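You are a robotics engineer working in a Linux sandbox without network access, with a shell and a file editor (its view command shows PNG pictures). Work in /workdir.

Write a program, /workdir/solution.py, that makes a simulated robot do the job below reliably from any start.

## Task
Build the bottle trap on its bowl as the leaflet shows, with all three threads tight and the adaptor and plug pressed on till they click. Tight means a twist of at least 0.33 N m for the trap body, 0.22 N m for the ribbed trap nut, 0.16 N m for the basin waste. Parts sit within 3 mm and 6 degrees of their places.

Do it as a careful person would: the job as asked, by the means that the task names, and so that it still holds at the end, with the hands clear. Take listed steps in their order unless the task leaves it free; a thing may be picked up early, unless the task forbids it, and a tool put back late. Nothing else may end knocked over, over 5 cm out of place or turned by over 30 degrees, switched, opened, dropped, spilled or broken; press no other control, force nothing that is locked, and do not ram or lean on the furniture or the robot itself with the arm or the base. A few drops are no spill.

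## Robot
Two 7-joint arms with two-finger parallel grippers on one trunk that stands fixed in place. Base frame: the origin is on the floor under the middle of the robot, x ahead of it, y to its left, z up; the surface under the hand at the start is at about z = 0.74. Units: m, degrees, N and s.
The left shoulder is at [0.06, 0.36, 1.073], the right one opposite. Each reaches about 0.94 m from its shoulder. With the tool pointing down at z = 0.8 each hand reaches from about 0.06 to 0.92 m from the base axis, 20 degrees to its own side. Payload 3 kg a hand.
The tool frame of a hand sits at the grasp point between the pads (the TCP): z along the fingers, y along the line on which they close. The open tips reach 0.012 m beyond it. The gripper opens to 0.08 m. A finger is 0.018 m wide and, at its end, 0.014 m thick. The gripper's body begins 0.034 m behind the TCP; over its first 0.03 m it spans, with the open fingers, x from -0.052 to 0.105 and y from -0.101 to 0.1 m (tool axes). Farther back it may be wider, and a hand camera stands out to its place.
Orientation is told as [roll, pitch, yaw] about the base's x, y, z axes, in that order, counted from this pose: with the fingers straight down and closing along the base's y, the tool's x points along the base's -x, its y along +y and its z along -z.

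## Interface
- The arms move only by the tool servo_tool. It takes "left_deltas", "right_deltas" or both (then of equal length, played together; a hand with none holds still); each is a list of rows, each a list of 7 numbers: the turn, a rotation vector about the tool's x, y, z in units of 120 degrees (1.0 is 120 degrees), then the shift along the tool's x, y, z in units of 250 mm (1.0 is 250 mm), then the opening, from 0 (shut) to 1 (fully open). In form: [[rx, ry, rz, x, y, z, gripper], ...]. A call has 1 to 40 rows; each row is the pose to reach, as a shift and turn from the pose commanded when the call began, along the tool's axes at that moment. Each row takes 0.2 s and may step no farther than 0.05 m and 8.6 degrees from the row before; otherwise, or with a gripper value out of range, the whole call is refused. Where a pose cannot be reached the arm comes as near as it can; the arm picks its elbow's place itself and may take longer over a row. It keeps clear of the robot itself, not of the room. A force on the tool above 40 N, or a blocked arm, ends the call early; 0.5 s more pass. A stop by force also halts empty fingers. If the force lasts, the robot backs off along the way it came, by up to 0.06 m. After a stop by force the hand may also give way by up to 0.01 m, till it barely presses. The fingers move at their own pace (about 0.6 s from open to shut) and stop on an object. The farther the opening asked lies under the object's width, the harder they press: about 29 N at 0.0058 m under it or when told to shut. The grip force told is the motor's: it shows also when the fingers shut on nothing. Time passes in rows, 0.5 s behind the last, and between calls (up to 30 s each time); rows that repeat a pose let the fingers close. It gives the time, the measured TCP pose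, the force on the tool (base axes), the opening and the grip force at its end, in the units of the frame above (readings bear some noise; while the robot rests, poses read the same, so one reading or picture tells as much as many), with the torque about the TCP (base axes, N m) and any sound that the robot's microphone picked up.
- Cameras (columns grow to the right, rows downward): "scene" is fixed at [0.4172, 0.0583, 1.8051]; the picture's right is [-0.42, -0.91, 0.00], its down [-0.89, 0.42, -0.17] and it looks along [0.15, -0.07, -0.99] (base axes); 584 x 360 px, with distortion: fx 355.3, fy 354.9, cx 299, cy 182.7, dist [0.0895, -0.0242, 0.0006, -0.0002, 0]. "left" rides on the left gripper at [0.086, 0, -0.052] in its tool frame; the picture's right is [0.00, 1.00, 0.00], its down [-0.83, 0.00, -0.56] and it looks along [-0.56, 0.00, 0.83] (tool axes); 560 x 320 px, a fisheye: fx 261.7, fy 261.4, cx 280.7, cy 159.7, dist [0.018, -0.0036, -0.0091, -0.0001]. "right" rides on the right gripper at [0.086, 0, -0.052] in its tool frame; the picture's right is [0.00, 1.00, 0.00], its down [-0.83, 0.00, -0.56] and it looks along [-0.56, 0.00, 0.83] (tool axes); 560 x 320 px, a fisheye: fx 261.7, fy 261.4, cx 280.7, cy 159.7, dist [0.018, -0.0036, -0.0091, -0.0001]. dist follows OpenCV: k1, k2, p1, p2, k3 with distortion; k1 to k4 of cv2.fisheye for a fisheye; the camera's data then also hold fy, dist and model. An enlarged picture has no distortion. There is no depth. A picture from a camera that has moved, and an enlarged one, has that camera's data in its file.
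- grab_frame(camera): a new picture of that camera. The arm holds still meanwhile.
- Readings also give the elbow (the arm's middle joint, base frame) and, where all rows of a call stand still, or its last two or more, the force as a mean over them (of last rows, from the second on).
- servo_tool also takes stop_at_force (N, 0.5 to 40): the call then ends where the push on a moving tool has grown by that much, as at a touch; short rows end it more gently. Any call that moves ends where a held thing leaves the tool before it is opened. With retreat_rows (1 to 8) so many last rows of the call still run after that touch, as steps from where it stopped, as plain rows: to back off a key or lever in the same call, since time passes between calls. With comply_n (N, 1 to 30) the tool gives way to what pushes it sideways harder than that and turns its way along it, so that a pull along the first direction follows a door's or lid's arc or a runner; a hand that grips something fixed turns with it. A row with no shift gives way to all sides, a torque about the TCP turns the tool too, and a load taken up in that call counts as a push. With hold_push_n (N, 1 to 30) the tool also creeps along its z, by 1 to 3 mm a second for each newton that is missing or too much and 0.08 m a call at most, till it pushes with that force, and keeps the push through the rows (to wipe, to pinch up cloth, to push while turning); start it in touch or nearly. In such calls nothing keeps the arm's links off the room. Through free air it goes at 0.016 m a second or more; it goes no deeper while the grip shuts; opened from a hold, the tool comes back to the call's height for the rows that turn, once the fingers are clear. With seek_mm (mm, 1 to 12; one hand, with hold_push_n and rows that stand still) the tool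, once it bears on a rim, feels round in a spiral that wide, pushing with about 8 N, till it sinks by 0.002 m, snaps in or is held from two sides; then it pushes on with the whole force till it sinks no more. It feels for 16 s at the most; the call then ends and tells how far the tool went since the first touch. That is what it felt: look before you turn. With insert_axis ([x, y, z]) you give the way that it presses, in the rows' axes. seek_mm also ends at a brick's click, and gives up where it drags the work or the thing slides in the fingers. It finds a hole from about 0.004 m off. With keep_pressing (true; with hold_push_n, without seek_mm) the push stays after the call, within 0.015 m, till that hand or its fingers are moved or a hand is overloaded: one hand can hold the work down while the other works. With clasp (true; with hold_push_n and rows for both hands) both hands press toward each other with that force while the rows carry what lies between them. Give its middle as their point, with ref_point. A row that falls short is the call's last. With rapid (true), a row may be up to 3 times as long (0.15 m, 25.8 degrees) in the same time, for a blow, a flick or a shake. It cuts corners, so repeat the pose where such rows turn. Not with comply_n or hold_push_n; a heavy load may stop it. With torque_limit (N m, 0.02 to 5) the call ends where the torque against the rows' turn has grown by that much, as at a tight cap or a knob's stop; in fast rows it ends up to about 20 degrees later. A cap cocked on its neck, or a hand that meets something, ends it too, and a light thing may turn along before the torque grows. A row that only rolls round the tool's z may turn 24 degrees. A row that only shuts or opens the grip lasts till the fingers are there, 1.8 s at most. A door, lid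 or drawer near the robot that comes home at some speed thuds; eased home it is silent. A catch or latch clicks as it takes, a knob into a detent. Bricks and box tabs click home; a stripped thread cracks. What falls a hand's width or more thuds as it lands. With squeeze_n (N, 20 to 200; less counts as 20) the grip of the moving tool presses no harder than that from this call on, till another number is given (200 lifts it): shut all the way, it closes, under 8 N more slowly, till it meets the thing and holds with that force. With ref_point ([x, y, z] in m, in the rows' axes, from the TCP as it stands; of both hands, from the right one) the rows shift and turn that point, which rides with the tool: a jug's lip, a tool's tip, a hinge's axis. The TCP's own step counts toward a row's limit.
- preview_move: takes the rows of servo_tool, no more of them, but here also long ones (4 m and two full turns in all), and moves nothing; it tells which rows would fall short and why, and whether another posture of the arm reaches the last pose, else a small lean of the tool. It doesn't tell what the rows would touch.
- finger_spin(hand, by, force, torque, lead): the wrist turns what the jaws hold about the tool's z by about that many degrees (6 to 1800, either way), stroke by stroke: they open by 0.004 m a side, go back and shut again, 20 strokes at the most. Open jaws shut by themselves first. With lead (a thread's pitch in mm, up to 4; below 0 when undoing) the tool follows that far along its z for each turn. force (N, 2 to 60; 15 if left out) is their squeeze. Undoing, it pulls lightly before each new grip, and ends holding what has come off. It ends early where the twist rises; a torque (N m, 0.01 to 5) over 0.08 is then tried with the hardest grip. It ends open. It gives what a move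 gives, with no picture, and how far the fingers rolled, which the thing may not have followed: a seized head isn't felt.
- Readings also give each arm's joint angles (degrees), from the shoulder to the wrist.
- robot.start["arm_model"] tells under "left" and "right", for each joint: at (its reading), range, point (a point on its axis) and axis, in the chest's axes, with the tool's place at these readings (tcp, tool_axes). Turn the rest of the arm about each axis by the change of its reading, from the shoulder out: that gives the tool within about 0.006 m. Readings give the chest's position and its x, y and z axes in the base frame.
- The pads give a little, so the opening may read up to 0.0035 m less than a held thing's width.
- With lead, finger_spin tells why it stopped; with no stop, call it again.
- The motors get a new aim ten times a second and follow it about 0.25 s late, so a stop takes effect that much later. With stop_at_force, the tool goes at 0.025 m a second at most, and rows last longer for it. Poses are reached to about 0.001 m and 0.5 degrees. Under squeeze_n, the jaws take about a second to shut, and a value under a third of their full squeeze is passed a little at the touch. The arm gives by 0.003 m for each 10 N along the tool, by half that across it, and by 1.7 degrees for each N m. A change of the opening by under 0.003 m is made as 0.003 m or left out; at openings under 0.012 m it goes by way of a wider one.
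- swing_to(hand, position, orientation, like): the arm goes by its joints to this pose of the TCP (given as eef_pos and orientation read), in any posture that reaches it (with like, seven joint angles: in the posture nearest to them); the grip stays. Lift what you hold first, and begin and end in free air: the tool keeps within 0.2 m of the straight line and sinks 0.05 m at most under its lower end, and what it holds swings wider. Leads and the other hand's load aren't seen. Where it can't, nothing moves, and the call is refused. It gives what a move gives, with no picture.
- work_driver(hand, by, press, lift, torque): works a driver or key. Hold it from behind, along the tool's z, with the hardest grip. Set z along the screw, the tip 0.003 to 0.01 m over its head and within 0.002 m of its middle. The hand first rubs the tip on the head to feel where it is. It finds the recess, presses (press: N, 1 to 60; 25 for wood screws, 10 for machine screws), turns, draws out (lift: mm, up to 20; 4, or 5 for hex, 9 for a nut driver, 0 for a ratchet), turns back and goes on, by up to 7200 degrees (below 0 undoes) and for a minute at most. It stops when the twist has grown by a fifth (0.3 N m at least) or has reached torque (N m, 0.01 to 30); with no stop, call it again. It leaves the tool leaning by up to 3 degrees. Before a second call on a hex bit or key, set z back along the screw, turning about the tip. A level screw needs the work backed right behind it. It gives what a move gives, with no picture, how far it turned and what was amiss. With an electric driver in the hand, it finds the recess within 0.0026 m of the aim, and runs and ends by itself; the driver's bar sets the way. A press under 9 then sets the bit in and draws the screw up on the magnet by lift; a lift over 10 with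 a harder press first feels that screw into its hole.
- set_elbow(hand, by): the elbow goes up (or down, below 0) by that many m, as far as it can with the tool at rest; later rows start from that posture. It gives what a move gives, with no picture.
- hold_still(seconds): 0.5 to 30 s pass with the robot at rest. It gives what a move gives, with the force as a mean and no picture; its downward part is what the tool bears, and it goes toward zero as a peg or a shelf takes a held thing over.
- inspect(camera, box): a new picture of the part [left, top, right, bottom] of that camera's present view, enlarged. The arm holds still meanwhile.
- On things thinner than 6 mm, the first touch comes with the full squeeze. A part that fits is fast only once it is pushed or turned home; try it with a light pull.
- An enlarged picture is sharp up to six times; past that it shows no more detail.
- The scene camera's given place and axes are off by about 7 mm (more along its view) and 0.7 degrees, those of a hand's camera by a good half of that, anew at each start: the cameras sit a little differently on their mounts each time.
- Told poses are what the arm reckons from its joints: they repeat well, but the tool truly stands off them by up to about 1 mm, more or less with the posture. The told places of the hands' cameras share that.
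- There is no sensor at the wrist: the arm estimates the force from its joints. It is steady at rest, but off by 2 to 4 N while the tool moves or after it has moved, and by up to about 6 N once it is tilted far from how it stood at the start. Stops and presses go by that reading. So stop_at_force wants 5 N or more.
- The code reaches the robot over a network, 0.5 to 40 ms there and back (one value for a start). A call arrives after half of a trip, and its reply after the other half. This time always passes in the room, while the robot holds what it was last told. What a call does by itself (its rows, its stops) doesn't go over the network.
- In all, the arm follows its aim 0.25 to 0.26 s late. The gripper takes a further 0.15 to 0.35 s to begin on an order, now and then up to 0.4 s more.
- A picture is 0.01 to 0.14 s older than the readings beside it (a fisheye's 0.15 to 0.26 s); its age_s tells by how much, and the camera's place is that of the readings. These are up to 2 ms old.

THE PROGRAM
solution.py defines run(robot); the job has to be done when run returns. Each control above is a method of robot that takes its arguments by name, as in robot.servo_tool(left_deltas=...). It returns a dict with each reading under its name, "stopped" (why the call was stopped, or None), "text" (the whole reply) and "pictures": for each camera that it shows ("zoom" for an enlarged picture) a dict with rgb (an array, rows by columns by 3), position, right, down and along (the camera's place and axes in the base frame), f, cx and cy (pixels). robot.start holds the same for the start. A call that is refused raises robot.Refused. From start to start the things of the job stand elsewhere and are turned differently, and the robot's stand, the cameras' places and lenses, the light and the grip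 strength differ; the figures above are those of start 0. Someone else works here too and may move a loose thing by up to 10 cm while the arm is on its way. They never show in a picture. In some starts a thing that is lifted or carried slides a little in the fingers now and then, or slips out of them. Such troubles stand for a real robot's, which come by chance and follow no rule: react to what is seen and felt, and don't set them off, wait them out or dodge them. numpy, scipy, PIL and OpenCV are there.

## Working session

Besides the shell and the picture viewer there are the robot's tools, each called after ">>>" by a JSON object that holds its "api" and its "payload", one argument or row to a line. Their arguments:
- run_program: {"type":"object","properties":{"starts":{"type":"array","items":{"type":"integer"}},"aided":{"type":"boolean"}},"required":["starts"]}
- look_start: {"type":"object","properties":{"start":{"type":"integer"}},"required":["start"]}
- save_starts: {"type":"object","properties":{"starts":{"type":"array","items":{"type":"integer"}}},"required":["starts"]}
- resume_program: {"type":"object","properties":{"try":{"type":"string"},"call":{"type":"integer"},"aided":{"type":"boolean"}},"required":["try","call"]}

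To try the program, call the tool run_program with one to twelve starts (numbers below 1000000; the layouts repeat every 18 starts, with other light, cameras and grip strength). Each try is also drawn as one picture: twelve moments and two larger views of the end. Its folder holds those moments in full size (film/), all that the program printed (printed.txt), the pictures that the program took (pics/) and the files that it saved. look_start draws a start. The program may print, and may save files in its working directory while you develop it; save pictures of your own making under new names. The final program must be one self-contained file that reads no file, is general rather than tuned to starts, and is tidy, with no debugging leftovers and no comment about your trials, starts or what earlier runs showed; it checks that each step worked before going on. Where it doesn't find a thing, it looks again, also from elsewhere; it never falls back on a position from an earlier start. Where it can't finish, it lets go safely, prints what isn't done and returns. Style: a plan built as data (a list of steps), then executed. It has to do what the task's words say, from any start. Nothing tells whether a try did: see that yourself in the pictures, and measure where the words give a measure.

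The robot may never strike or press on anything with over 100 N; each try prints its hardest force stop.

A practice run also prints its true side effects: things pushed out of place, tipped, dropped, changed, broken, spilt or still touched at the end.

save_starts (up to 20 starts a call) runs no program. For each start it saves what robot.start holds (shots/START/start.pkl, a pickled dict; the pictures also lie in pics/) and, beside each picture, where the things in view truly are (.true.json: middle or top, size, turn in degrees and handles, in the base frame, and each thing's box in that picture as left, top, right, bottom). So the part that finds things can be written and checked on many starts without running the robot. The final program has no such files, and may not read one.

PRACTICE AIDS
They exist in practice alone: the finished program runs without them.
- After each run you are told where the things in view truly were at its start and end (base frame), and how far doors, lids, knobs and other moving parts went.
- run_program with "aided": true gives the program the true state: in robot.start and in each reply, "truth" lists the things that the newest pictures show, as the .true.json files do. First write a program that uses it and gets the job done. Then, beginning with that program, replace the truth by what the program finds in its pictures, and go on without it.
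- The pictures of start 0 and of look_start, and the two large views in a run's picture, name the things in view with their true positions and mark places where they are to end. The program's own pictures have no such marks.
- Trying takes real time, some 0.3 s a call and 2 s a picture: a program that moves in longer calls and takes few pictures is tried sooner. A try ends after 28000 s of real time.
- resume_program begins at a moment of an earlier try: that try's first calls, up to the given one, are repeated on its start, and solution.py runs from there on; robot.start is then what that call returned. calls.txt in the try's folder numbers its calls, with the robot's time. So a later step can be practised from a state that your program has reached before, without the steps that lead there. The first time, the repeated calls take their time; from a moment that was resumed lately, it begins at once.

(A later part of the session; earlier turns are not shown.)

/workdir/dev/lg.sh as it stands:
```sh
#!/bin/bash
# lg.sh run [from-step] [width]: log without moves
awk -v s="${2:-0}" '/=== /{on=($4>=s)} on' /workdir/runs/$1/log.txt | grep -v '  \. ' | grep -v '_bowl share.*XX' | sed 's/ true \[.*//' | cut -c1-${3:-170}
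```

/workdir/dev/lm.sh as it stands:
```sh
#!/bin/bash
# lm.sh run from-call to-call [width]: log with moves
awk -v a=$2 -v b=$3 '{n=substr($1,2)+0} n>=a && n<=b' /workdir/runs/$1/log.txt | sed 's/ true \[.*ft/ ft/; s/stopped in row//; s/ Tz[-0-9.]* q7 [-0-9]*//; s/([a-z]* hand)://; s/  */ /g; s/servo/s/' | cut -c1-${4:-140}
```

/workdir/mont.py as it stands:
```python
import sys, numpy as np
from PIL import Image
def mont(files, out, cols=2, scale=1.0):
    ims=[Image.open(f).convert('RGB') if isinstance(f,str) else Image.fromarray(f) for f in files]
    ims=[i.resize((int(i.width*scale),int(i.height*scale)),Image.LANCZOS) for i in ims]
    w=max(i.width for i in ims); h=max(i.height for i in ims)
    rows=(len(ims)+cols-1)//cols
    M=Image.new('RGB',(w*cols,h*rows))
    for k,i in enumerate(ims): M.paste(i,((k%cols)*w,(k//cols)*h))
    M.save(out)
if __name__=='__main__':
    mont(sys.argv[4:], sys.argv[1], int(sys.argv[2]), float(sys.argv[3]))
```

```bash
cd /workdir; cat src/c_vision.py
```

```text
# ---------------------------------------------------------------- seeing

def gradient(layers, blur):
    """Each pixel's slope in whichever layer is the steepest there."""
    layers = cv2.GaussianBlur(layers, (0, 0), blur)
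    slopes = np.stack([cv2.Sobel(layers, -1, 1, 0), cv2.Sobel(layers, -1, 0, 1)], -1)
    return np.take_along_axis(slopes, length(slopes).argmax(2)[..., None, None], 2)[:, :, 0]


class Picture:
    """A hand camera's picture, kept as distances to the nearest edge of each direction."""
    DIRECTIONS = 12

    def __init__(self, data, camera):
        self.camera, self.rgb = camera, data["rgb"]
        self.told = np.eye(4)
        self.told[:3] = np.c_[data["right"], data["down"], data["along"], data["position"]]
        self.focus, self.centre, self.fisheye = float(data["f"]), (float(data["cx"]), float(data["cy"])), data.get("dist")
        self.size = self.rgb.shape[1::-1]
        self.tints = cv2.blur(np.log(self.rgb + np.float32(5)) @ np.float32([[0.33, 1, 0], [0.33, -1, -1], [0.33, 0, 1]]), (3, 3))
        light = np.sqrt(self.rgb + np.float32(10)) @ np.float32([[0.33, 0.6], [0.33, 0], [0.33, -0.6]])
        fine, broad = (gradient(light, blur * (1 if self.fisheye is None else 0.6)) for blur in (1.2, 3.5))
        floor = max(0.3, 3 * np.percentile(length(fine), 30))
        crisp = length(fine) - length(broad) > floor / 2
        dx, dy = np.moveaxis(np.int16(200 * fine), 2, 0).copy()
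        self.edge = crisp & (cv2.Canny(dx, dy, 200 * floor, 320 * floor, L2gradient=True) > 0)
        self.direction = np.arctan2(dy, dx) / np.pi * self.DIRECTIONS
        self.distance = self.distances(self.edge)

    def distances(self, edge):
        layers, half = np.full((self.DIRECTIONS, *edge.shape), 255, np.uint8), self.DIRECTIONS / 2
        for k, layer in enumerate(layers):
            alike = edge & (np.abs((self.direction - k + half) % self.DIRECTIONS - half) < 1.2)
            layer[1:-1, 1:-1] = 4 * np.minimum(cv2.distanceTransform(np.uint8(~alike), cv2.DIST_L2, 3), 63)[1:-1, 1:-1]
        return layers

    def only(self, part, wood):
        """The picture with just the edges that border on the part's colour."""
        picture, coloured = copy(self), np.uint8(self.coloured(part, self.tints, wood))
        picture.distance = self.distances(self.edge & (cv2.dilate(coloured, np.ones((7, 7))) > 0))
        return picture

    @property
    def pose(self):
        return self.told @ twist(self.camera.error)

    def project(self, points, offsets=None):
        """Columns and rows of these points; with offsets, one set for each."""
        pose = self.pose
        local = np.float32(pose[:3, :3].T @ (np.atleast_2d(points) - pose[:3, 3]).T)
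        if offsets is not None:
            local = local[:, None] + np.float32(offsets @ pose[:3, :3]).T[..., None]
        if self.fisheye is None:
            gain = self.focus / np.maximum(local[2], MM)
        else:
            aside = np.hypot(local[0], local[1]) + 1e-9
            angle = np.arctan2(aside, local[2])
            gain = self.focus * angle * np.polyval([*self.fisheye[::-1], 1], angle ** 2) / aside
        return local[0] * gain + self.centre[0], local[1] * gain + self.centre[1]

    def pixels(self, points):
        return np.stack(self.project(points), -1)

    def read(self, layers, u, v, layer=0):
        """The values of a stack of layers at these columns and rows."""
        u, v = (np.clip(x + 0.5, 0, size - 1).astype(np.int32) for x, size in zip((u, v), self.size))
        return layers.take((layer * self.size[1] + v) * self.size[0] + u)

    def shows(self, points, margin=0.0):
        pixels, margin = self.pixels(points), 2 + margin * self.scale(points)[..., None]
        return ((pixels > margin) & (pixels < np.subtract(self.size, 1) - margin)).all(-1)

    def scale(self, points):
        """Pixels to a metre at these points."""
        return self.focus / length(points - self.pose[:3, 3])

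    def normals(self, points, directions):
        """The picture's directions across these edges, and the layers that hold such edges."""
        normals = unit(self.pixels(points + 0.2 * MM * directions) - self.pixels(points))[:, ::-1] * (1, -1)
        angles = np.arctan2(normals[:, 1], normals[:, 0])
        return normals, np.int32(np.round(angles / np.pi * self.DIRECTIONS) % self.DIRECTIONS)

    def likeness(self, shape, pose, offsets, slack):
        """For each offset of the pose, the share of the shape's edges that the picture has too."""
        points, directions = shape.sketch(apply(inverse(pose), self.pose[:3, 3]))
        points, directions = apply(pose, points), directions @ pose[:3, :3].T
        gaps = self.read(self.distance, *self.project(points, offsets), self.normals(points, directions)[1])
        limit = min(250, int(4 + 4 * slack * self.scale(pose[:3, 3])))
        return 1 - np.minimum(gaps, limit).mean(1) / limit

    def colours(self, points):
        """The lightness, redness and blueness at those of the points that are in view, else all over."""
        u, v = self.pixels(points)[self.shows(points)].round().astype(int).T
        return self.tints[v, u] if len(u) > 5 else self.tints[::8, ::8].reshape(-1, 3)

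    def coloured(self, part, tints, wood):
        """Which of these tints, taken against the wood's, are like the part's."""
        tints = tints - np.median(self.colours(wood), 0)
        return ((part.tint[0] < tints) & (tints < part.tint[1])).all(-1)

    def pairs(self, shape, pose, covers, reach):
        """The shape's edge points in view, their normals, and the nearest edge pixel across each."""
        eye = self.pose[:3, 3]
        points, directions = shape.edges(apply(inverse(pose), eye))
        points, directions = apply(pose, points), directions @ pose[:3, :3].T
        seen = self.shows(points)
        for other, place in covers:
            seen[seen] = ~other.hides(apply(inverse(place), points[seen]), apply(inverse(place), eye))
        points, (normals, layers) = points[seen], self.normals(points[seen], directions[seen])
        steps = np.arange(0, 1.5 + reach * self.scale(pose[:3, 3]), 0.5)
        probes = np.round(self.pixels(points)[:, None] + normals[:, None] * np.c_[steps, -steps].reshape(-1, 1))
        hits = self.read(self.distance, probes[..., 0], probes[..., 1], layers[:, None]) == 0
        return points, normals, probes[np.arange(len(points)), hits.argmax(1)], hits.any(1)


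@dataclass
class Camera:
    """How far a hand camera sits from its told place, as a twist in its own axes."""
    error: np.ndarray


def firmness(shifts, turns, frame=np.eye(4)):
    """How hard a fit holds on to a pose that may be off by so many mm along, and degrees about, the frame's axes."""
    axes = np.kron(np.eye(2), frame[:3, :3])
    return axes * np.r_[np.full(3, shifts) * MM, np.radians(np.full(3, turns))] ** -2.0 @ axes.T


def fit(shape, pose, pictures, stiffness, covers=(), reaches=(2.5, 1.6, 1.0, 0.7)):
    """Move the shape till its edges lie on those of the pictures; gives the share that does, and the pose."""
    change, share = np.zeros(6), 0.0
    for reach in np.multiply(reaches, MM):
        middle = apply(pose, shape.middle)
        slopes, misses, count = [], [], 0
        for picture in pictures:
            points, normals, targets, matched = picture.pairs(shape, pose, covers, reach)
            count += len(points)
            points, normals, targets = points[matched], normals[matched], targets[matched]
            pixels, scale = picture.pixels(points), picture.scale(middle)
            pull = np.stack([((picture.pixels(points + 0.2 * MM * axis) - pixels) * normals).sum(1)
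                             for axis in np.eye(3)], 1) / (0.2 * MM * scale)
            slopes.append(np.c_[pull, np.cross(points - middle, pull)])
            misses.append(((targets - pixels) * normals).sum(1) / scale)
        slopes, misses = np.vstack(slopes), np.concatenate(misses)
        if len(misses) < 20:
            return 0.0, pose
        step = np.zeros(6)
        for _ in range(5):
            weights = (1 + ((misses - slopes @ step) / (0.6 * reach)) ** 2) ** -2 / MM ** 2
            step = np.linalg.solve(slopes.T * weights @ slopes + stiffness, slopes.T @ (weights * misses) - stiffness @ change)
        change += step
        pose = about(middle, twist(step)) @ pose
        share = (np.abs(misses - slopes @ step) < 0.7 * reach).sum() / count
    return share, pose


def level(reach, step):
    """Level offsets of up to reach."""
    return lattice(*[span(-reach, reach, step)] * 2, [0])


def slide(shape, poses, picture, offsets, slack):
    """Each pose moved by the offset at which it best matches the picture, with that match."""
    scores = [picture.likeness(shape, pose, offsets, slack) for pose in poses]
    return [(score.max(), shift(*offsets[score.argmax()]) @ pose, picture) for score, pose in zip(scores, poses)]


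def sound(shape, pose, picture, pictures, depth, step):
    """The pose moved along one picture's line of sight to where it best matches all of them."""
    sight = unit(apply(pose, shape.middle) - picture.pose[:3, 3])
    offsets = (span(-depth, depth, step)[:, None, None] * sight + level(step / 2, step / 2)).reshape(-1, 3)
    scores = sum(other.likeness(shape, pose, offsets, step) for other in pictures)
    return shift(*offsets[scores.argmax()]) @ pose


def best_of(matches, count):
    return sorted(matches, key=lambda match: -match[0])[:count]


def depths(shape, pose, picture, reach):
    """The pose moved nearer and farther along the picture's line of sight."""
    sight = unit(apply(pose, shape.middle) - picture.pose[:3, 3])
    return [shift(*depth * sight) @ pose for depth in sorted(span(-reach, reach, 3 * MM), key=abs)]


def match(shape, guesses, picture, covers, offsets, stiffness):
    """The share and pose of the shape's best match in one close picture, from these guesses moved by these offsets.
    Of two matches that are about as good, the one nearer to the first guess wins."""
    starts = [pose for _, pose, _ in best_of(slide(shape, guesses, picture, offsets, 1.5 * MM), 6)]

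    def best(poses):
        return max((fit(shape, pose, [picture], stiffness, covers) for pose in poses),
                   key=lambda found: found[0] - min(0.1, 10 * length((found[1] - guesses[0])[:3, 3])))

    found = best(guesses[:1] + starts)
    return best([found[1], *depths(shape, found[1], picture, 3 * MM)[1:]]) if len(offsets) > 1 else found


def hunt(part, stances, pictures, places, wood, taken):
    """Where a part may be round these places, away from those that are taken: shares and poses, the best first."""
    shape, starts, found = part.shape, [], []
    for place in places:
        views = [picture for picture in pictures if picture.shows(place, 0.02)]
        for picture in sorted(views, key=lambda view: -view.scale(place) * (1 + view.shows(place, 0.07)))[:2]:
            poses = [shift(*place) @ stance for stance in stances]
            starts += best_of(slide(shape, poses, picture, level(0.045, 3 * MM), 3 * MM), 4)
    starts = [start for start in starts if not taken(apply(start[1], shape.middle))]
    for _, pose, picture in best_of(starts, 6 if len(stances) == 1 else 14):
        views = [view for view in pictures if view is picture or view.shows(apply(pose, shape.middle), 0.025)]
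        pose = fit(shape, sound(shape, pose, picture, views, 20 * MM, 2 * MM), views, firmness(8, 10), reaches=(4, 3, 2, 1.5))[1]
        shares = [0.0]
        for view in views:
            share, seen = fit(shape, pose, [view], firmness((1, 1, 0.3), 1), reaches=(2, 1.2, 1.0))
            if share > 0.3 and view.coloured(part, view.colours(apply(seen, shape.skin)), wood).mean() > 0.3:
                shares.append(share)
        shares.sort(reverse=True)
        found.append((np.mean(shares[:2]) if len(views) > 1 else 0.8 * shares[0], pose))
    found = best_of(found, len(found))
    middles = [apply(pose, shape.middle) for _, pose in found]
    return [find for k, find in enumerate(found) if all(length(middles[k] - middle) > 0.02 for middle in middles[:k])]


def find_board(pictures):
    """The share and pose of the board's best match in wide pictures."""
    guesses = [shift(0.63, 0, TABLE + 0.012) @ turn("z", bearing) for bearing in range(-12, 13, 3)]
    starts = [start for picture in pictures
              for start in best_of(slide(BOARD, guesses, picture, level(0.25, 7 * MM), 7 * MM), 2)]
    share, pose = best_of([fit(BOARD, pose, pictures, firmness((20, 20, 0.1), (0.01, 0.01, 3)), reaches=(10, 7, 5, 4))
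                           for _, pose, _ in starts], 1)[0]
    return share, aligned(pose, shift(*pose[:2, 3], TABLE + 0.012))


def find_leaflet(pictures, board):
    """The leaflet's pose behind the board: where its sheet is the palest against what lies round it."""
    sheet = apply(LEAFLET.place, lattice([0], span(-0.2, 0.2, 0.04), span(0.005, 0.15, 0.03)))
    sheet = sheet[(sheet[:, 2] < 0.01) | (np.abs(sheet[:, 1]) > 0.19)]
    around = sheet + np.where(sheet[:, 2:] < 0.01, [-0.015, 0, 0], np.sign(sheet) * [0, 0.02, 0])
    offsets = lattice(span(0.11, 0.3, 0.005), span(-0.3, 0.3, 0.005), [-0.012])
    matches = []
    for bearing in range(-9, 10, 3):
        pose = board @ turn("z", bearing)
        score = sum(sign * picture.read(np.log(picture.rgb[..., 2] + 20.0), *picture.project(apply(pose, points), offsets)).mean(1)
                    for picture in pictures for sign, points in ((1, sheet), (-1, around)))
        matches.append((score.max() / len(pictures), shift(*offsets[score.argmax()]) @ pose))
    return best_of(matches, 1)[0]


def calibrate(camera, sightings, height):
    """Find a camera's mount from where one fixed point seemed to be in its pictures; gives that point."""
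    local = [apply(inverse(picture.pose), point) for picture, point in sightings]

    def misses(unknown):
        error, point = unknown[:6], unknown[6:]
        gaps = [apply(inverse(picture.told @ twist(error)), point) - seen
                for (picture, _), seen in zip(sightings, local)]
        return np.r_[np.ravel(gaps / (np.array([0.3, 0.3, 1.0]) * MM)), (point[2] - height) / MM,
                     error / [6 * MM, 6 * MM, 15 * MM, 0.015, 0.015, 0.015]]

    solution = least_squares(misses, np.r_[camera.error, sightings[0][1]], loss="soft_l1", x_scale=MM).x
    camera.error = solution[:6]
    return solution[6:]
```

```bash
cd /workdir; cp -r src dev/src_ctx7; dev/lg.sh 036_start199 4 200 | head -70
```

```text
[289 618s] === 4 put the trap body onto the dip tube (try 0) real 1179s cpu 73s
[289 618s] choose body seat   ('right', -30, 0, [0.87, 0.5, 0.0])
[292 628s] ov080_body share 0.83 moved [0.3 0.  0.6] err [-0.5  0.2 -0.1] tilt 91/92
[297 638s] MISHAP the trap body slipped out of the fingers
[297 638s] === 4 put the trap body onto the dip tube (try 1) real 1214s cpu 74s
[301 646s] hunt body x48 0.00 4s err [  8.5  -3.2 -26. ] tilt 89/0
[301 646s] hunt body x192 0.65 13s err [-0.1  0.2 -1.5] tilt 0/0
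[301 646s] choose body seat   ('right', 0, 0, [-0.87, 0.5, 0.0])
[304 670s] ov081_body share 0.73 moved [-0.7 -0.9 -0.6] err [-0.5 -0.4 -0.8] tilt 1/0
[310 683s] ov082_body share 0.73 moved [-0.5 -0.5 -0.3] err [ 0.3 -0.4 -0. ] tilt 0/0
[310 683s] ov083_body share 0.68 moved [-0.3 -0.4 -0.1] err [-0.5 -0.6  0.1] tilt 0/0
[310 683s] ov084_dip share 0.58 moved [0.  0.1 0. ] err [ 0.  -0.5 -0.2] tilt 0/0
[316 694s] ov085_body share 0.78 moved [-0.3  0.3 -0.8] err [ 0.1 -0.3 -0.9] tilt 0/0
[316 694s] MISHAP the trap body does not sit right
[316 694s] === 4 put the trap body onto the dip tube (try 2) real 1321s cpu 98s
[318 701s] ov086_body share 0.72 moved [-0.7 -0.1 -1. ] err [-0.4 -0.5 -1.1] tilt 0/0
[318 701s] choose body seat   ('right', 0, 0, [-0.87, 0.5, 0.0])
[320 707s] ov087_body share 0.75 moved [ 0.2  0.2 -0. ] err [-0.1 -0.5 -1.1] tilt 0/0
[326 718s] ov088_body share 0.61 moved [-0.3 -0.2  0.6] err [-0.7 -1.3  0.1] tilt 1/0
[326 718s] ov089_body share 0.63 moved [-0.2 -0.   0.3] err [-0.6 -1.1 -0.2] tilt 1/0
[326 718s] ov090_dip share 0.18 moved [-0.6  1.2  0. ] err [  0.4   1.7 -59.2] tilt 0/0
[328 721s] ov091_body share 0.68 moved [0.3 0.1 0. ] err [ 0.5 -0.9 -0.6] tilt 0/0
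[328 721s] ov092_body share 0.66 moved [ 0.3 -0.1  0.1] err [ 0.5 -1.  -0.6] tilt 0/0
[328 721s] ov093_dip share 0.48 moved [-2.1  0.6  2.6] err [ -2.1   0.1 -25.6] tilt 0/0
[356 754s] MISHAP the trap body caught on its way down
[363 782s] END real 1598s cpu 112s
```

```bash
cd /workdir; grep -E "ov08[0-6]_body" runs/036_start199/log.txt | cut -c1-200; dev/lm.sh 036_start199 300 317 170; python3 mont.py view/a.png 3 0.7 runs/036_start199/ov08[1-6]_body.jpg
```

```text
[292 628s] ov080_body share 0.83 moved [0.3 0.  0.6] err [-0.5  0.2 -0.1] tilt 91/92 true [ 704. -328.  778.] yaw 29.0 ft [0.742, 0.813]
[304 670s] ov081_body share 0.73 moved [-0.7 -0.9 -0.6] err [-0.5 -0.4 -0.8] tilt 1/0 true [ 710. -357.  790.] yaw 3.0 ft [0.752, 0.828]
[310 683s] ov082_body share 0.73 moved [-0.5 -0.5 -0.3] err [ 0.3 -0.4 -0. ] tilt 0/0 true [630. -37. 897.] yaw 97.0 ft [0.859, 0.935]
[310 683s] ov083_body share 0.68 moved [-0.3 -0.4 -0.1] err [-0.5 -0.6  0.1] tilt 0/0 true [630. -37. 897.] yaw 97.0 ft [0.859, 0.935]
[316 694s] ov085_body share 0.78 moved [-0.3  0.3 -0.8] err [ 0.1 -0.3 -0.9] tilt 0/0 true [631. -36. 840.] yaw 97.0 ft [0.802, 0.878]
[318 701s] ov086_body share 0.72 moved [-0.7 -0.1 -1. ] err [-0.4 -0.5 -1.1] tilt 0/0 true [631. -36. 840.] yaw 97.0 ft [0.802, 0.878]
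[300 646s] . r s19 [ 627.1 -330.5 996.8] [ 0.2 0. 46.8] w0.0 g28 F[-3.1 -0.5 2.3] 
[301 646s] hunt body x48 0.00 4s err [ 8.5 -3.2 -26. ] tilt 89/0 ft [0.752, 0.828] [np.float64(0.0), np.float64(0.0)]
[301 646s] hunt body x192 0.65 13s err [-0.1 0.2 -1.5] tilt 0/0 ft [0.752, 0.828] []
[301 646s] choose body seat ('right', 0, 0, [-0.87, 0.5, 0.0])
[302 668s] . r s8 [ 696. -357.2 896.2] [ 0. 0.2 60.2] w0.0 g28 F[-1.8 -0.9 0.6] 
[303 670s] . r s2 [ 695.9 -357.3 896.2] [ 0. 0.2 60.2] w56.3 g0 F[-1.7 -0.9 0.6] 
[304 670s] ov081_body share 0.73 moved [-0.7 -0.9 -0.6] err [-0.5 -0.4 -0.8] tilt 1/0 ft [0.752, 0.828]
[305 671s] . r s2 [ 695. -358. 871.1] [ 0. 0.3 60.2] w56.3 g0 F[-1.4 -2. 1.1] 
[306 676s] . r s19 [ 695.5 -357.9 826.4] [ 0. 0.2 60.2] w56.3 g0 F[-1.6 0.5 2.3] 
[307 677s] . r s3 [ 695.1 -358.4 826.5] [ 0. -0.1 60.2] w39.3 g40 F[-1.7 0.3 2.8] 
[308 679s] . r s4 [ 695.2 -357.7 856.5] [ 0. -0.1 60.2] w39.3 g40 F[-1. 0.7 -0.2] 
[309 683s] . r s19 [633. -51.4 933.9] [ 0.1 -0.2 158.7] w39.1 g39 F[-1.1 -1.2 1.9] 
[310 683s] ov082_body share 0.73 moved [-0.5 -0.5 -0.3] err [ 0.3 -0.4 -0. ] tilt 0/0 ft [0.859, 0.935]
[310 683s] ov083_body share 0.68 moved [-0.3 -0.4 -0.1] err [-0.5 -0.6 0.1] tilt 0/0 ft [0.859, 0.935]
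[310 683s] ov084_dip share 0.58 moved [0. 0.1 0. ] err [ 0. -0.5 -0.2] tilt 0/0 ft [0.772, 0.82]
[311 685s] . r s3 [633.1 -51.3 904.3] [ -0.3 -0.2 159.1] w39.1 g40 F[-2.8 0.7 -1. ] 
[312 689s] . r s14 [633.9 -50.8 876.8] [ -0.3 -0.2 159.1] w39.1 g40 F[-0.1 0.8 1.1] 14 TOUCH
[313 690s] . r s2 [633.9 -50.8 876.8] [ -0.3 -0.2 159.1] w55.1 g0 F[-0.3 0.7 0.7] 
[314 691s] . r s4 [633.6 -51. 906.6] [ -0.3 -0.2 159.1] w55.1 g0 F[-2. -0.8 1.2] 
[315 694s] . r s11 [641.6 -50.9 946.8] [ 0.2 0. 178.3] w55.1 g0 F[-2.4 -0.1 1.2] 
[316 694s] ov085_body share 0.78 moved [-0.3 0.3 -0.8] err [ 0.1 -0.3 -0.9] tilt 0/0 ft [0.802, 0.878]
[316 694s] MISHAP the trap body does not sit right
[316 694s] === 4 put the trap body onto the dip tube (try 2) real 1321s cpu 98s
[317 701s] . r s22 [632.3 -59.3 946.9] [-0.1 0. 88.4] w55.1 g0 F[-3.1 0.3 0.7] 
```

View /workdir/view/a.png

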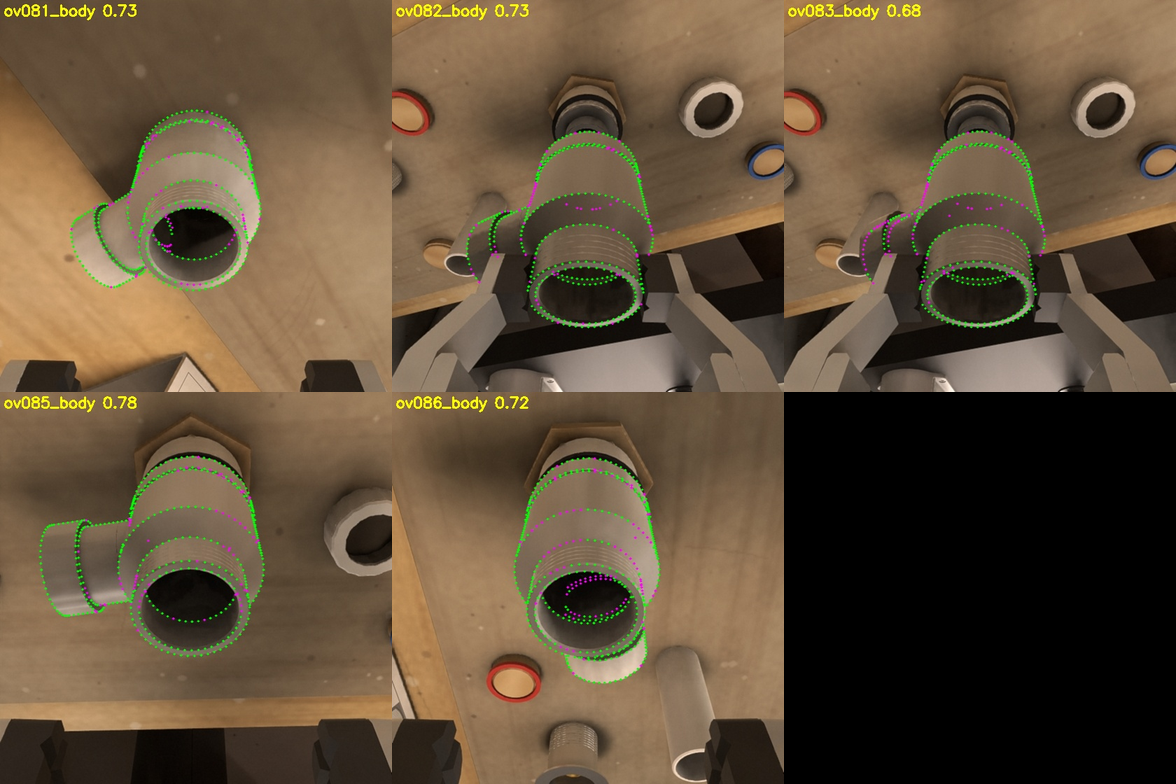

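```bash
cd /workdir; for r in 036_start210 036_start215 036_start212 036_start200 036_start204 036_start205; do echo "== $r"; a=$(grep -m1 "=== 7 " runs/$r/log.txt | sed 's/^\[\([0-9]*\).*/\1/'); dev/lm.sh $r $((a+1)) $((a+10)) 190 | grep -v choose; done; ls runs | grep 036
```

```text
== 036_start210
[169 455s] . l s11 [ 565.2 -136.5 840.9] [-0.1 0.3 29.7] w46.2 g0 F[0. 2.7 0.8] 
[170 456s] . l s2 [ 565.2 -136.5 840.9] [-0.1 0.3 29.7] w66.3 g0 F[0. 2.7 0.9] 
[171 456s] ov051_cone share 0.93 moved [ 0.7 -0.3 -0.1] err [ 1.1 -0.6 0.4] tilt 0/0 ft [0.761, 0.766]
[172 458s] . l s2 [ 565.2 -136.5 840.9] [-0.1 0.3 29.7] w14.3 g0 F[0.1 2.7 0.8] 
[173 459s] . l s2 [ 565.7 -135.8 814.8] [ 0.2 -0.1 30.2] w14.3 g0 F[ 0.8 1.2 -0.9] 
[174 463s] . l s19 [ 566.6 -135.7 777.3] [ 0.1 -0.1 30.2] w14.3 g0 F[-0.6 0.1 0.4] 16 TOUCH
[175 464s] . l s1 [ 566.2 -135.6 777.2] [ 0. -0.1 30.3] w14.6 g1 F[ 0.8 -0.3 2.1] 
[176 466s] . l s3 [ 565.4 -135.5 777.3] [-0.1 -0.2 30.3] w4.8 g21 F[-0.2 0.1 2.7] 
[177 467s] . l s4 [ 565.7 -136.1 805.7] [-0.1 -0.2 30.3] w4.8 g21 F[-1.9 1.3 -0.7] 
[178 471s] . l s12 [674.6 15.9 963.9] [ 0. -0.4 30.3] w4.8 g21 F[-0.2 0.7 -1. ] 
== 036_start215
[148 406s] . l s13 [439.5 -98.6 839.4] [ -0.2 0.3 -89.9] w47.3 g0 F[ 0.3 -0.6 0. ] 
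[149 407s] . l s2 [439.5 -98.5 839.4] [ -0.2 0.3 -89.9] w66.2 g0 F[ 0.5 -0.3 -0.1] 
[150 407s] ov049_cone share 0.85 moved [-0.6 -0.4 -0.2] err [-0.2 0.4 0.3] tilt 1/0 ft [0.761, 0.766]
[151 409s] . l s2 [439.5 -98.5 839.4] [ -0.2 0.3 -89.9] w14.1 g0 F[ 0.4 -0.3 -0.1] 
[152 410s] . l s2 [ 439.1 -100.4 814.7] [ 0.1 -0.1 -89.9] w14.1 g0 F[-0.1 0.7 -0.4] 
[153 414s] . l s19 [439.9 -99.9 775.9] [ 0.1 -0.1 -89.9] w14.1 g0 F[ 1. -0.2 0.4] 18 TOUCH
[154 415s] . l s1 [ 440. -100. 775.9] [ 0.1 -0.1 -89.9] w14.1 g0 F[0.7 0.2 2.9] 
[155 416s] . l s3 [439.7 -99.8 775.9] [ 0. -0.1 -89.9] w7.9 g0 F[-1.1 -0.4 0.1] stops so far: 1, the hardest at 40 N | 1 the force on the tool passed its limit at 40 N (the readings are from
[156 417s] . l s4 [ 439.9 -100.3 806.6] [ 0. -0.1 -89.9] w0.0 g0 F[-0.8 -0.2 -1.7] stops so far: 1, the hardest at 40 N
[156 417s] MISHAP the cone seal slipped out of the fingers
[156 417s] === 7 put the cone seal onto the inlet pipe (try 1) real 933s cpu 51s
[157 423s] . l s28 [ 361. 559.2 1151.1] [ 0.1 0.2 29.9] w0.0 g0 F[-0.3 0.2 -1.3] stops so far: 1, the hardest at 40 N
== 036_start212
[164 446s] . r s21 [ 359.6 -560.3 1149.6] [ 0.1 0.4 -30.1] w46.9 g0 F[ 1. -1.8 -1.3] 
[165 453s] . l s32 [ 467.2 -232.3 839.7] [ 0. -0.3 15.1] w55.1 g0 F[ 1.3 0.8 -0.1] 
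[166 454s] . l s2 [ 467.1 -232.2 839.5] [ 0. -0.2 15.1] w66.3 g0 F[ 1.2 0.9 -0.3] 
[167 454s] ov053_cone share 0.93 moved [ 1.6 -1.1 -1.7] err [ 0. -0. -1.2] tilt 0/0 ft [0.761, 0.766]
[168 457s] . l s2 [ 467.1 -232.2 839.5] [ 0. -0.2 15.1] w14.5 g0 F[ 1.1 0.8 -0.5] 
[169 458s] . l s2 [ 468.5 -234.2 815.1] [ 0. -0.2 15.1] w14.5 g0 F[-1. 1.4 -0.1] 
[170 462s] . l s19 [ 469.2 -234.5 776.3] [ 0. -0.2 15.1] w14.5 g0 F[0.6 2. 1.9] 18 TOUCH
[171 462s] . l s1 [ 469.1 -234.5 776.3] [ 0. -0.2 15.1] w14.2 g0 F[0.1 2.4 3.7] 
[172 464s] . l s3 [ 469.1 -235.9 778.1] [-0.4 -0.1 14.8] w4.6 g21 F[ 2.5 -0.9 3.9] 
[173 466s] . l s3 [ 468.5 -233.4 804. ] [ 0. 0.1 15.2] w0.0 g26 F[-0.1 0.6 0.8] 3 the held thing left the tool; the commanded pose is now the measured one
[173 466s] MISHAP the cone seal slipped out of the fingers
[173 466s] === 7 put the cone seal onto the inlet pipe (try 1) real 1012s cpu 53s
== 036_start200
[154 431s] . r s23 [ 359.5 -560.2 1149.4] [ 0. 0. -30.] w46.7 g0 F[ 1. -2.1 -1.1] 
[155 438s] . l s32 [ 474.8 -216.5 838.8] [ 0.1 0.2 15.1] w71.5 g0 F[ 0.6 -0.4 -1.8] 
[156 439s] . l s2 [ 474.8 -216.4 838.8] [ 0.1 0.2 15.1] w65.5 g0 F[ 0.8 -0.3 -1.9] 
[157 439s] ov051_cone share 0.90 moved [ 1. 0. -0.8] err [-0.4 -0.2 -0.3] tilt 0/0 ft [0.761, 0.766]
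[158 442s] . l s2 [ 474.8 -216.4 838.9] [ 0.1 0.2 15.1] w13.6 g0 F[ 0.8 -0.3 -1.8] 
[159 442s] . l s2 [ 476.9 -215.8 815.6] [-0.1 -0.2 15.1] w13.6 g0 F[ 0. -0.3 -2.6] 
[160 446s] . l s19 [ 477.9 -216.3 776.3] [-0.1 -0.2 15.1] w13.6 g0 F[-0.3 -1.2 -0.3] 17 TOUCH
[161 447s] . l s1 [ 477.9 -216.3 776.3] [-0.1 -0.2 15.1] w13.6 g0 F[-0.6 -0.7 1.7] 
[162 449s] . l s3 [ 477.9 -216.5 776.3] [-0.1 -0.2 15.1] w4.6 g22 F[-0.4 -1.4 2.3] 
[163 450s] . l s4 [ 476.9 -216. 804.8] [-0.1 -0.2 15.1] w4.6 g22 F[ 0.3 -0.6 -2.7] 
== 036_start204
[229 691s] . r s24 [ 359.9 -560.7 1149.4] [ 0.1 -0.3 -30. ] w46.2 g0 F[-0.4 0.7 -0.3] 
[230 697s] . l s29 [ 467. -134.6 836.5] [ 0.2 -0.2 30.2] w71.4 g0 F[-1.8 -0.4 -0.5] 
[231 698s] . l s2 [ 467.1 -134.6 836.5] [ 0.2 -0.2 30.2] w65.6 g0 F[-2.2 -0.1 -0.3] 
[232 698s] ov063_cone share 0.95 moved [-0.1 0.2 -1.5] err [-0. -0.3 -0.9] tilt 0/0 ft [0.761, 0.766]
[233 701s] . l s2 [ 467.1 -134.6 836.5] [ 0.2 -0.2 30.2] w13.9 g0 F[-2.2 -0.2 -0.4] 
[234 702s] . l s2 [ 464.5 -136.6 815.1] [-0.1 -0.1 29.7] w13.9 g0 F[-1.9 -0.9 -0.7] 
[235 706s] . l s19 [ 464.5 -136.4 776.5] [-0.1 -0.1 29.7] w13.9 g0 F[-1.2 -1.4 -0.6] 18 TOUCH
[236 706s] . l s1 [ 464.5 -136.4 776.5] [-0.2 -0.1 29.7] w13.9 g0 F[-1.7 -0.7 1.3] 
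[237 709s] . l s3 [ 464.6 -135.9 776.5] [-0.3 -0.1 29.7] w4.8 g19 F[-1.3 -1.1 2. ] 
[238 710s] . l s3 [ 464.2 -135.9 805.3] [ 0.2 0. 29.9] w4.8 g20 F[-1.5 -1.6 -0.6] 
== 036_start205
036_start199
036_start200
036_start201
036_start202
036_start203
036_start204
036_start206
036_start210
036_start212
036_start213
036_start214
036_start215grep: runs/036_start205/log.txt: No such file or directory
awk: fatal: cannot open file `/workdir/runs/036_start205/log.txt' for reading: No such file or directory
```

```bash
cd /workdir; for r in runs/03[3-6]_start*; do echo "$(basename $r): $(grep MISHAP $r/log.txt | sed 's/.*MISHAP //; s/the //g; s/ out of fingers//' | tr '\n' ';' | cut -c1-260)"; done; echo; for r in runs/03[3-6]_start*; do awk -v r=$(basename $r) '/=== /{on=($4==7)} on && /servo3 / && !/w6[0-9]/ {if (prev ~ /servo1 /) print r, $0} {prev=$0}' $r/log.txt | sed 's/ Tz[-0-9.]* q7 [-0-9]*//; s/  */ /g' | cut -c1-150; done
```

```text
033_start19: 
034_start25: 
035_start198: 
035_start199: trap nut caught on its way down;trap nut caught on its way down;trap nut caught on its way down;basin waste slipped;
035_start201: there is no way to take trap body;there is no way to take trap body;there is no way to take trap body;there is no way to take trap body;there is no way to take trap body;there is no way to take trap body;
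035_start202: there is no way to take trap nut;there is no way to take trap nut;there is no way to take trap nut;there is no way to take trap nut;there is no way to take trap nut;there is no way to take trap nut;
035_start203: there is no way to take trap nut;there is no way to take trap nut;there is no way to take trap nut;there is no way to take trap nut;there is no way to take trap nut;there is no way to take trap nut;
035_start204: inlet pipe slipped;inlet pipe slipped;plug slipped;plug is not in sight;plug is not in sight;plug is not in sight;plug is not in sight;
035_start205: 
035_start207: 
035_start208: 
035_start209: plug slipped;
035_start210: bowl seal slipped;fingers met something on their way to bowl seal;cone seal slipped;slip ring slipped;trap nut caught on its way down;trap nut caught on its way down;trap nut caught on its way down;
035_start211: 
036_start199: bowl seal slipped;bowl seal does not sit right;dip tube slipped;there is no way to bring dip tube to its place;there is no way to bring dip tube to its place;there is no way to bring dip tube to its place;there is no way to bring dip tube to its place;trap bod
036_start200: cone seal does not sit right;
036_start201: bowl seal slipped;basin waste slipped;
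036_start202: 
036_start203: 
036_start204: trap body slipped;fingers missed adaptor;adaptor slipped;
036_start206: 
036_start210: bowl seal slipped;inlet pipe slipped;
036_start212: cone seal slipped;
036_start213: inlet pipe slipped;plug slipped;
036_start214: bowl seal does not sit right;bowl seal does not sit right;
036_start215: cone seal slipped;

035_start198 [158 408s] . l servo3 [ 556. -149.8 776.5] [ 0. 0. -90.1] w4.4 g18 F[-1. 0.7 4.4] 
035_start199 [171 462s] . l servo3 [ 515.8 -185.7 776.8] [ 0. 0.3 30.3] w4.8 g21 F[-0.1 0.9 1.6] 
035_start202 [156 434s] . l servo3 [ 420.3 -183.8 776.8] [ 0. 0. 14.6] w5.0 g16 F[-3.1 4.4 4.6] 
035_start203 [155 432s] . r servo3 [ 577.2 -183.6 776.4] [ -0.2 0. -15. ] w4.8 g20 F[-0.2 0.3 3.3] 
035_start204 [234 670s] . l servo3 [ 489.5 -150.6 776.5] [ -0.2 0. -90.1] w4.4 g20 F[-2.3 -0.4 2.3] 
035_start205 [185 491s] . r servo3 [ 615. -164. 776.1] [ 0.3 0. -29.8] w4.9 g17 F[ 0.2 -2. 1.9] 
035_start207 [161 450s] . l servo3 [ 478. -215.8 776.2] [ 0. 0. 15.1] w4.4 g18 F[-1.4 2.5 1.9] 
035_start208 [180 485s] . r servo3 [ 539.1 -249.2 776. ] [ 0.1 0.1 90.1] w4.5 g22 F[-0.6 -0.7 1.8] 
035_start209 [151 405s] . r servo3 [ 589.7 -249.9 776. ] [ 0.1 0. 90.1] w4.4 g20 F[ 0.4 -1.4 3.8] 
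035_start210 [176 460s] . l servo3 [ 566. -136.2 777.3] [-0.2 0. 29.9] w6.8 g1 F[-0.1 1.8 -1.6] stops so far: 1, the hardest at 40 N | stopped in row 
035_start210 [190 492s] . r servo3 [ 588.3 -159. 776.4] [ 0.2 0. 60. ] w4.8 g20 F[-0.3 -1.4 4.2] stops so far: 1, the hardest at 40 N
035_start211 [168 467s] . l servo3 [ 419.5 -234. 776.5] [-0.1 -0.1 15.1] w4.8 g22 F[ 0. -0.8 2.3] 
036_start200 [162 449s] . l servo3 [ 477.9 -216.5 776.3] [-0.1 -0.2 15.1] w4.6 g22 F[-0.4 -1.4 2.3] 
036_start201 [218 615s] . l servo3 [ 408. -150. 777.7] [ 0.4 -0.2 -90.1] w4.3 g22 F[1.6 1.6 2.2] 
036_start202 [173 491s] . l servo3 [ 420. -184. 776.8] [-0.1 -0.1 14.7] w5.0 g17 F[0.4 1.8 2.2] 
036_start203 [164 445s] . r servo3 [ 577. -183.7 776.1] [ -0.3 -0.1 -14.8] w4.8 g20 F[0.3 0.9 3.4] 
036_start204 [237 709s] . l servo3 [ 464.6 -135.9 776.5] [-0.3 -0.1 29.7] w4.8 g19 F[-1.3 -1.1 2. ] 
036_start206 [166 439s] . r servo3 [ 639.5 -303.3 776.3] [ 0.1 0. 75. ] w4.8 g21 F[ 0.2 -1.5 3. ] 
036_start210 [176 466s] . l servo3 [ 565.4 -135.5 777.3] [-0.1 -0.2 30.3] w4.8 g21 F[-0.2 0.1 2.7] 
036_start212 [172 464s] . l servo3 [ 469.1 -235.9 778.1] [-0.4 -0.1 14.8] w4.6 g21 F[ 2.5 -0.9 3.9] 
036_start212 [189 509s] . l servo3 [ 468.3 -249.3 776.2] [ 0. 0.1 -119.1] w5.0 g19 F[-0.3 1.5 3. ] 
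036_start213 [165 444s] . l servo3 [ 556. -150.8 776.9] [ 0.2 -0.1 -90.1] w4.4 g20 F[-0.7 2.1 5. ] 
036_start214 [219 615s] . r servo3 [ 614.5 -214.3 775.7] [ 0.1 0. -30.1] w4.6 g22 F[-0.4 -0.4 2.6] 
036_start215 [155 416s] . l servo3 [439.7 -99.8 775.9] [ 0. -0.1 -89.9] w7.9 g0 F[-1.1 -0.4 0.1] stops so far: 1, the hardest at 40 N | stopped in row
036_start215 [170 459s] . l servo3 [423.6 -82.9 775.9] [ 0. 0. -0.3] w4.4 g22 F[-0.8 1. 2.7] stops so far: 1, the hardest at 40 N
```

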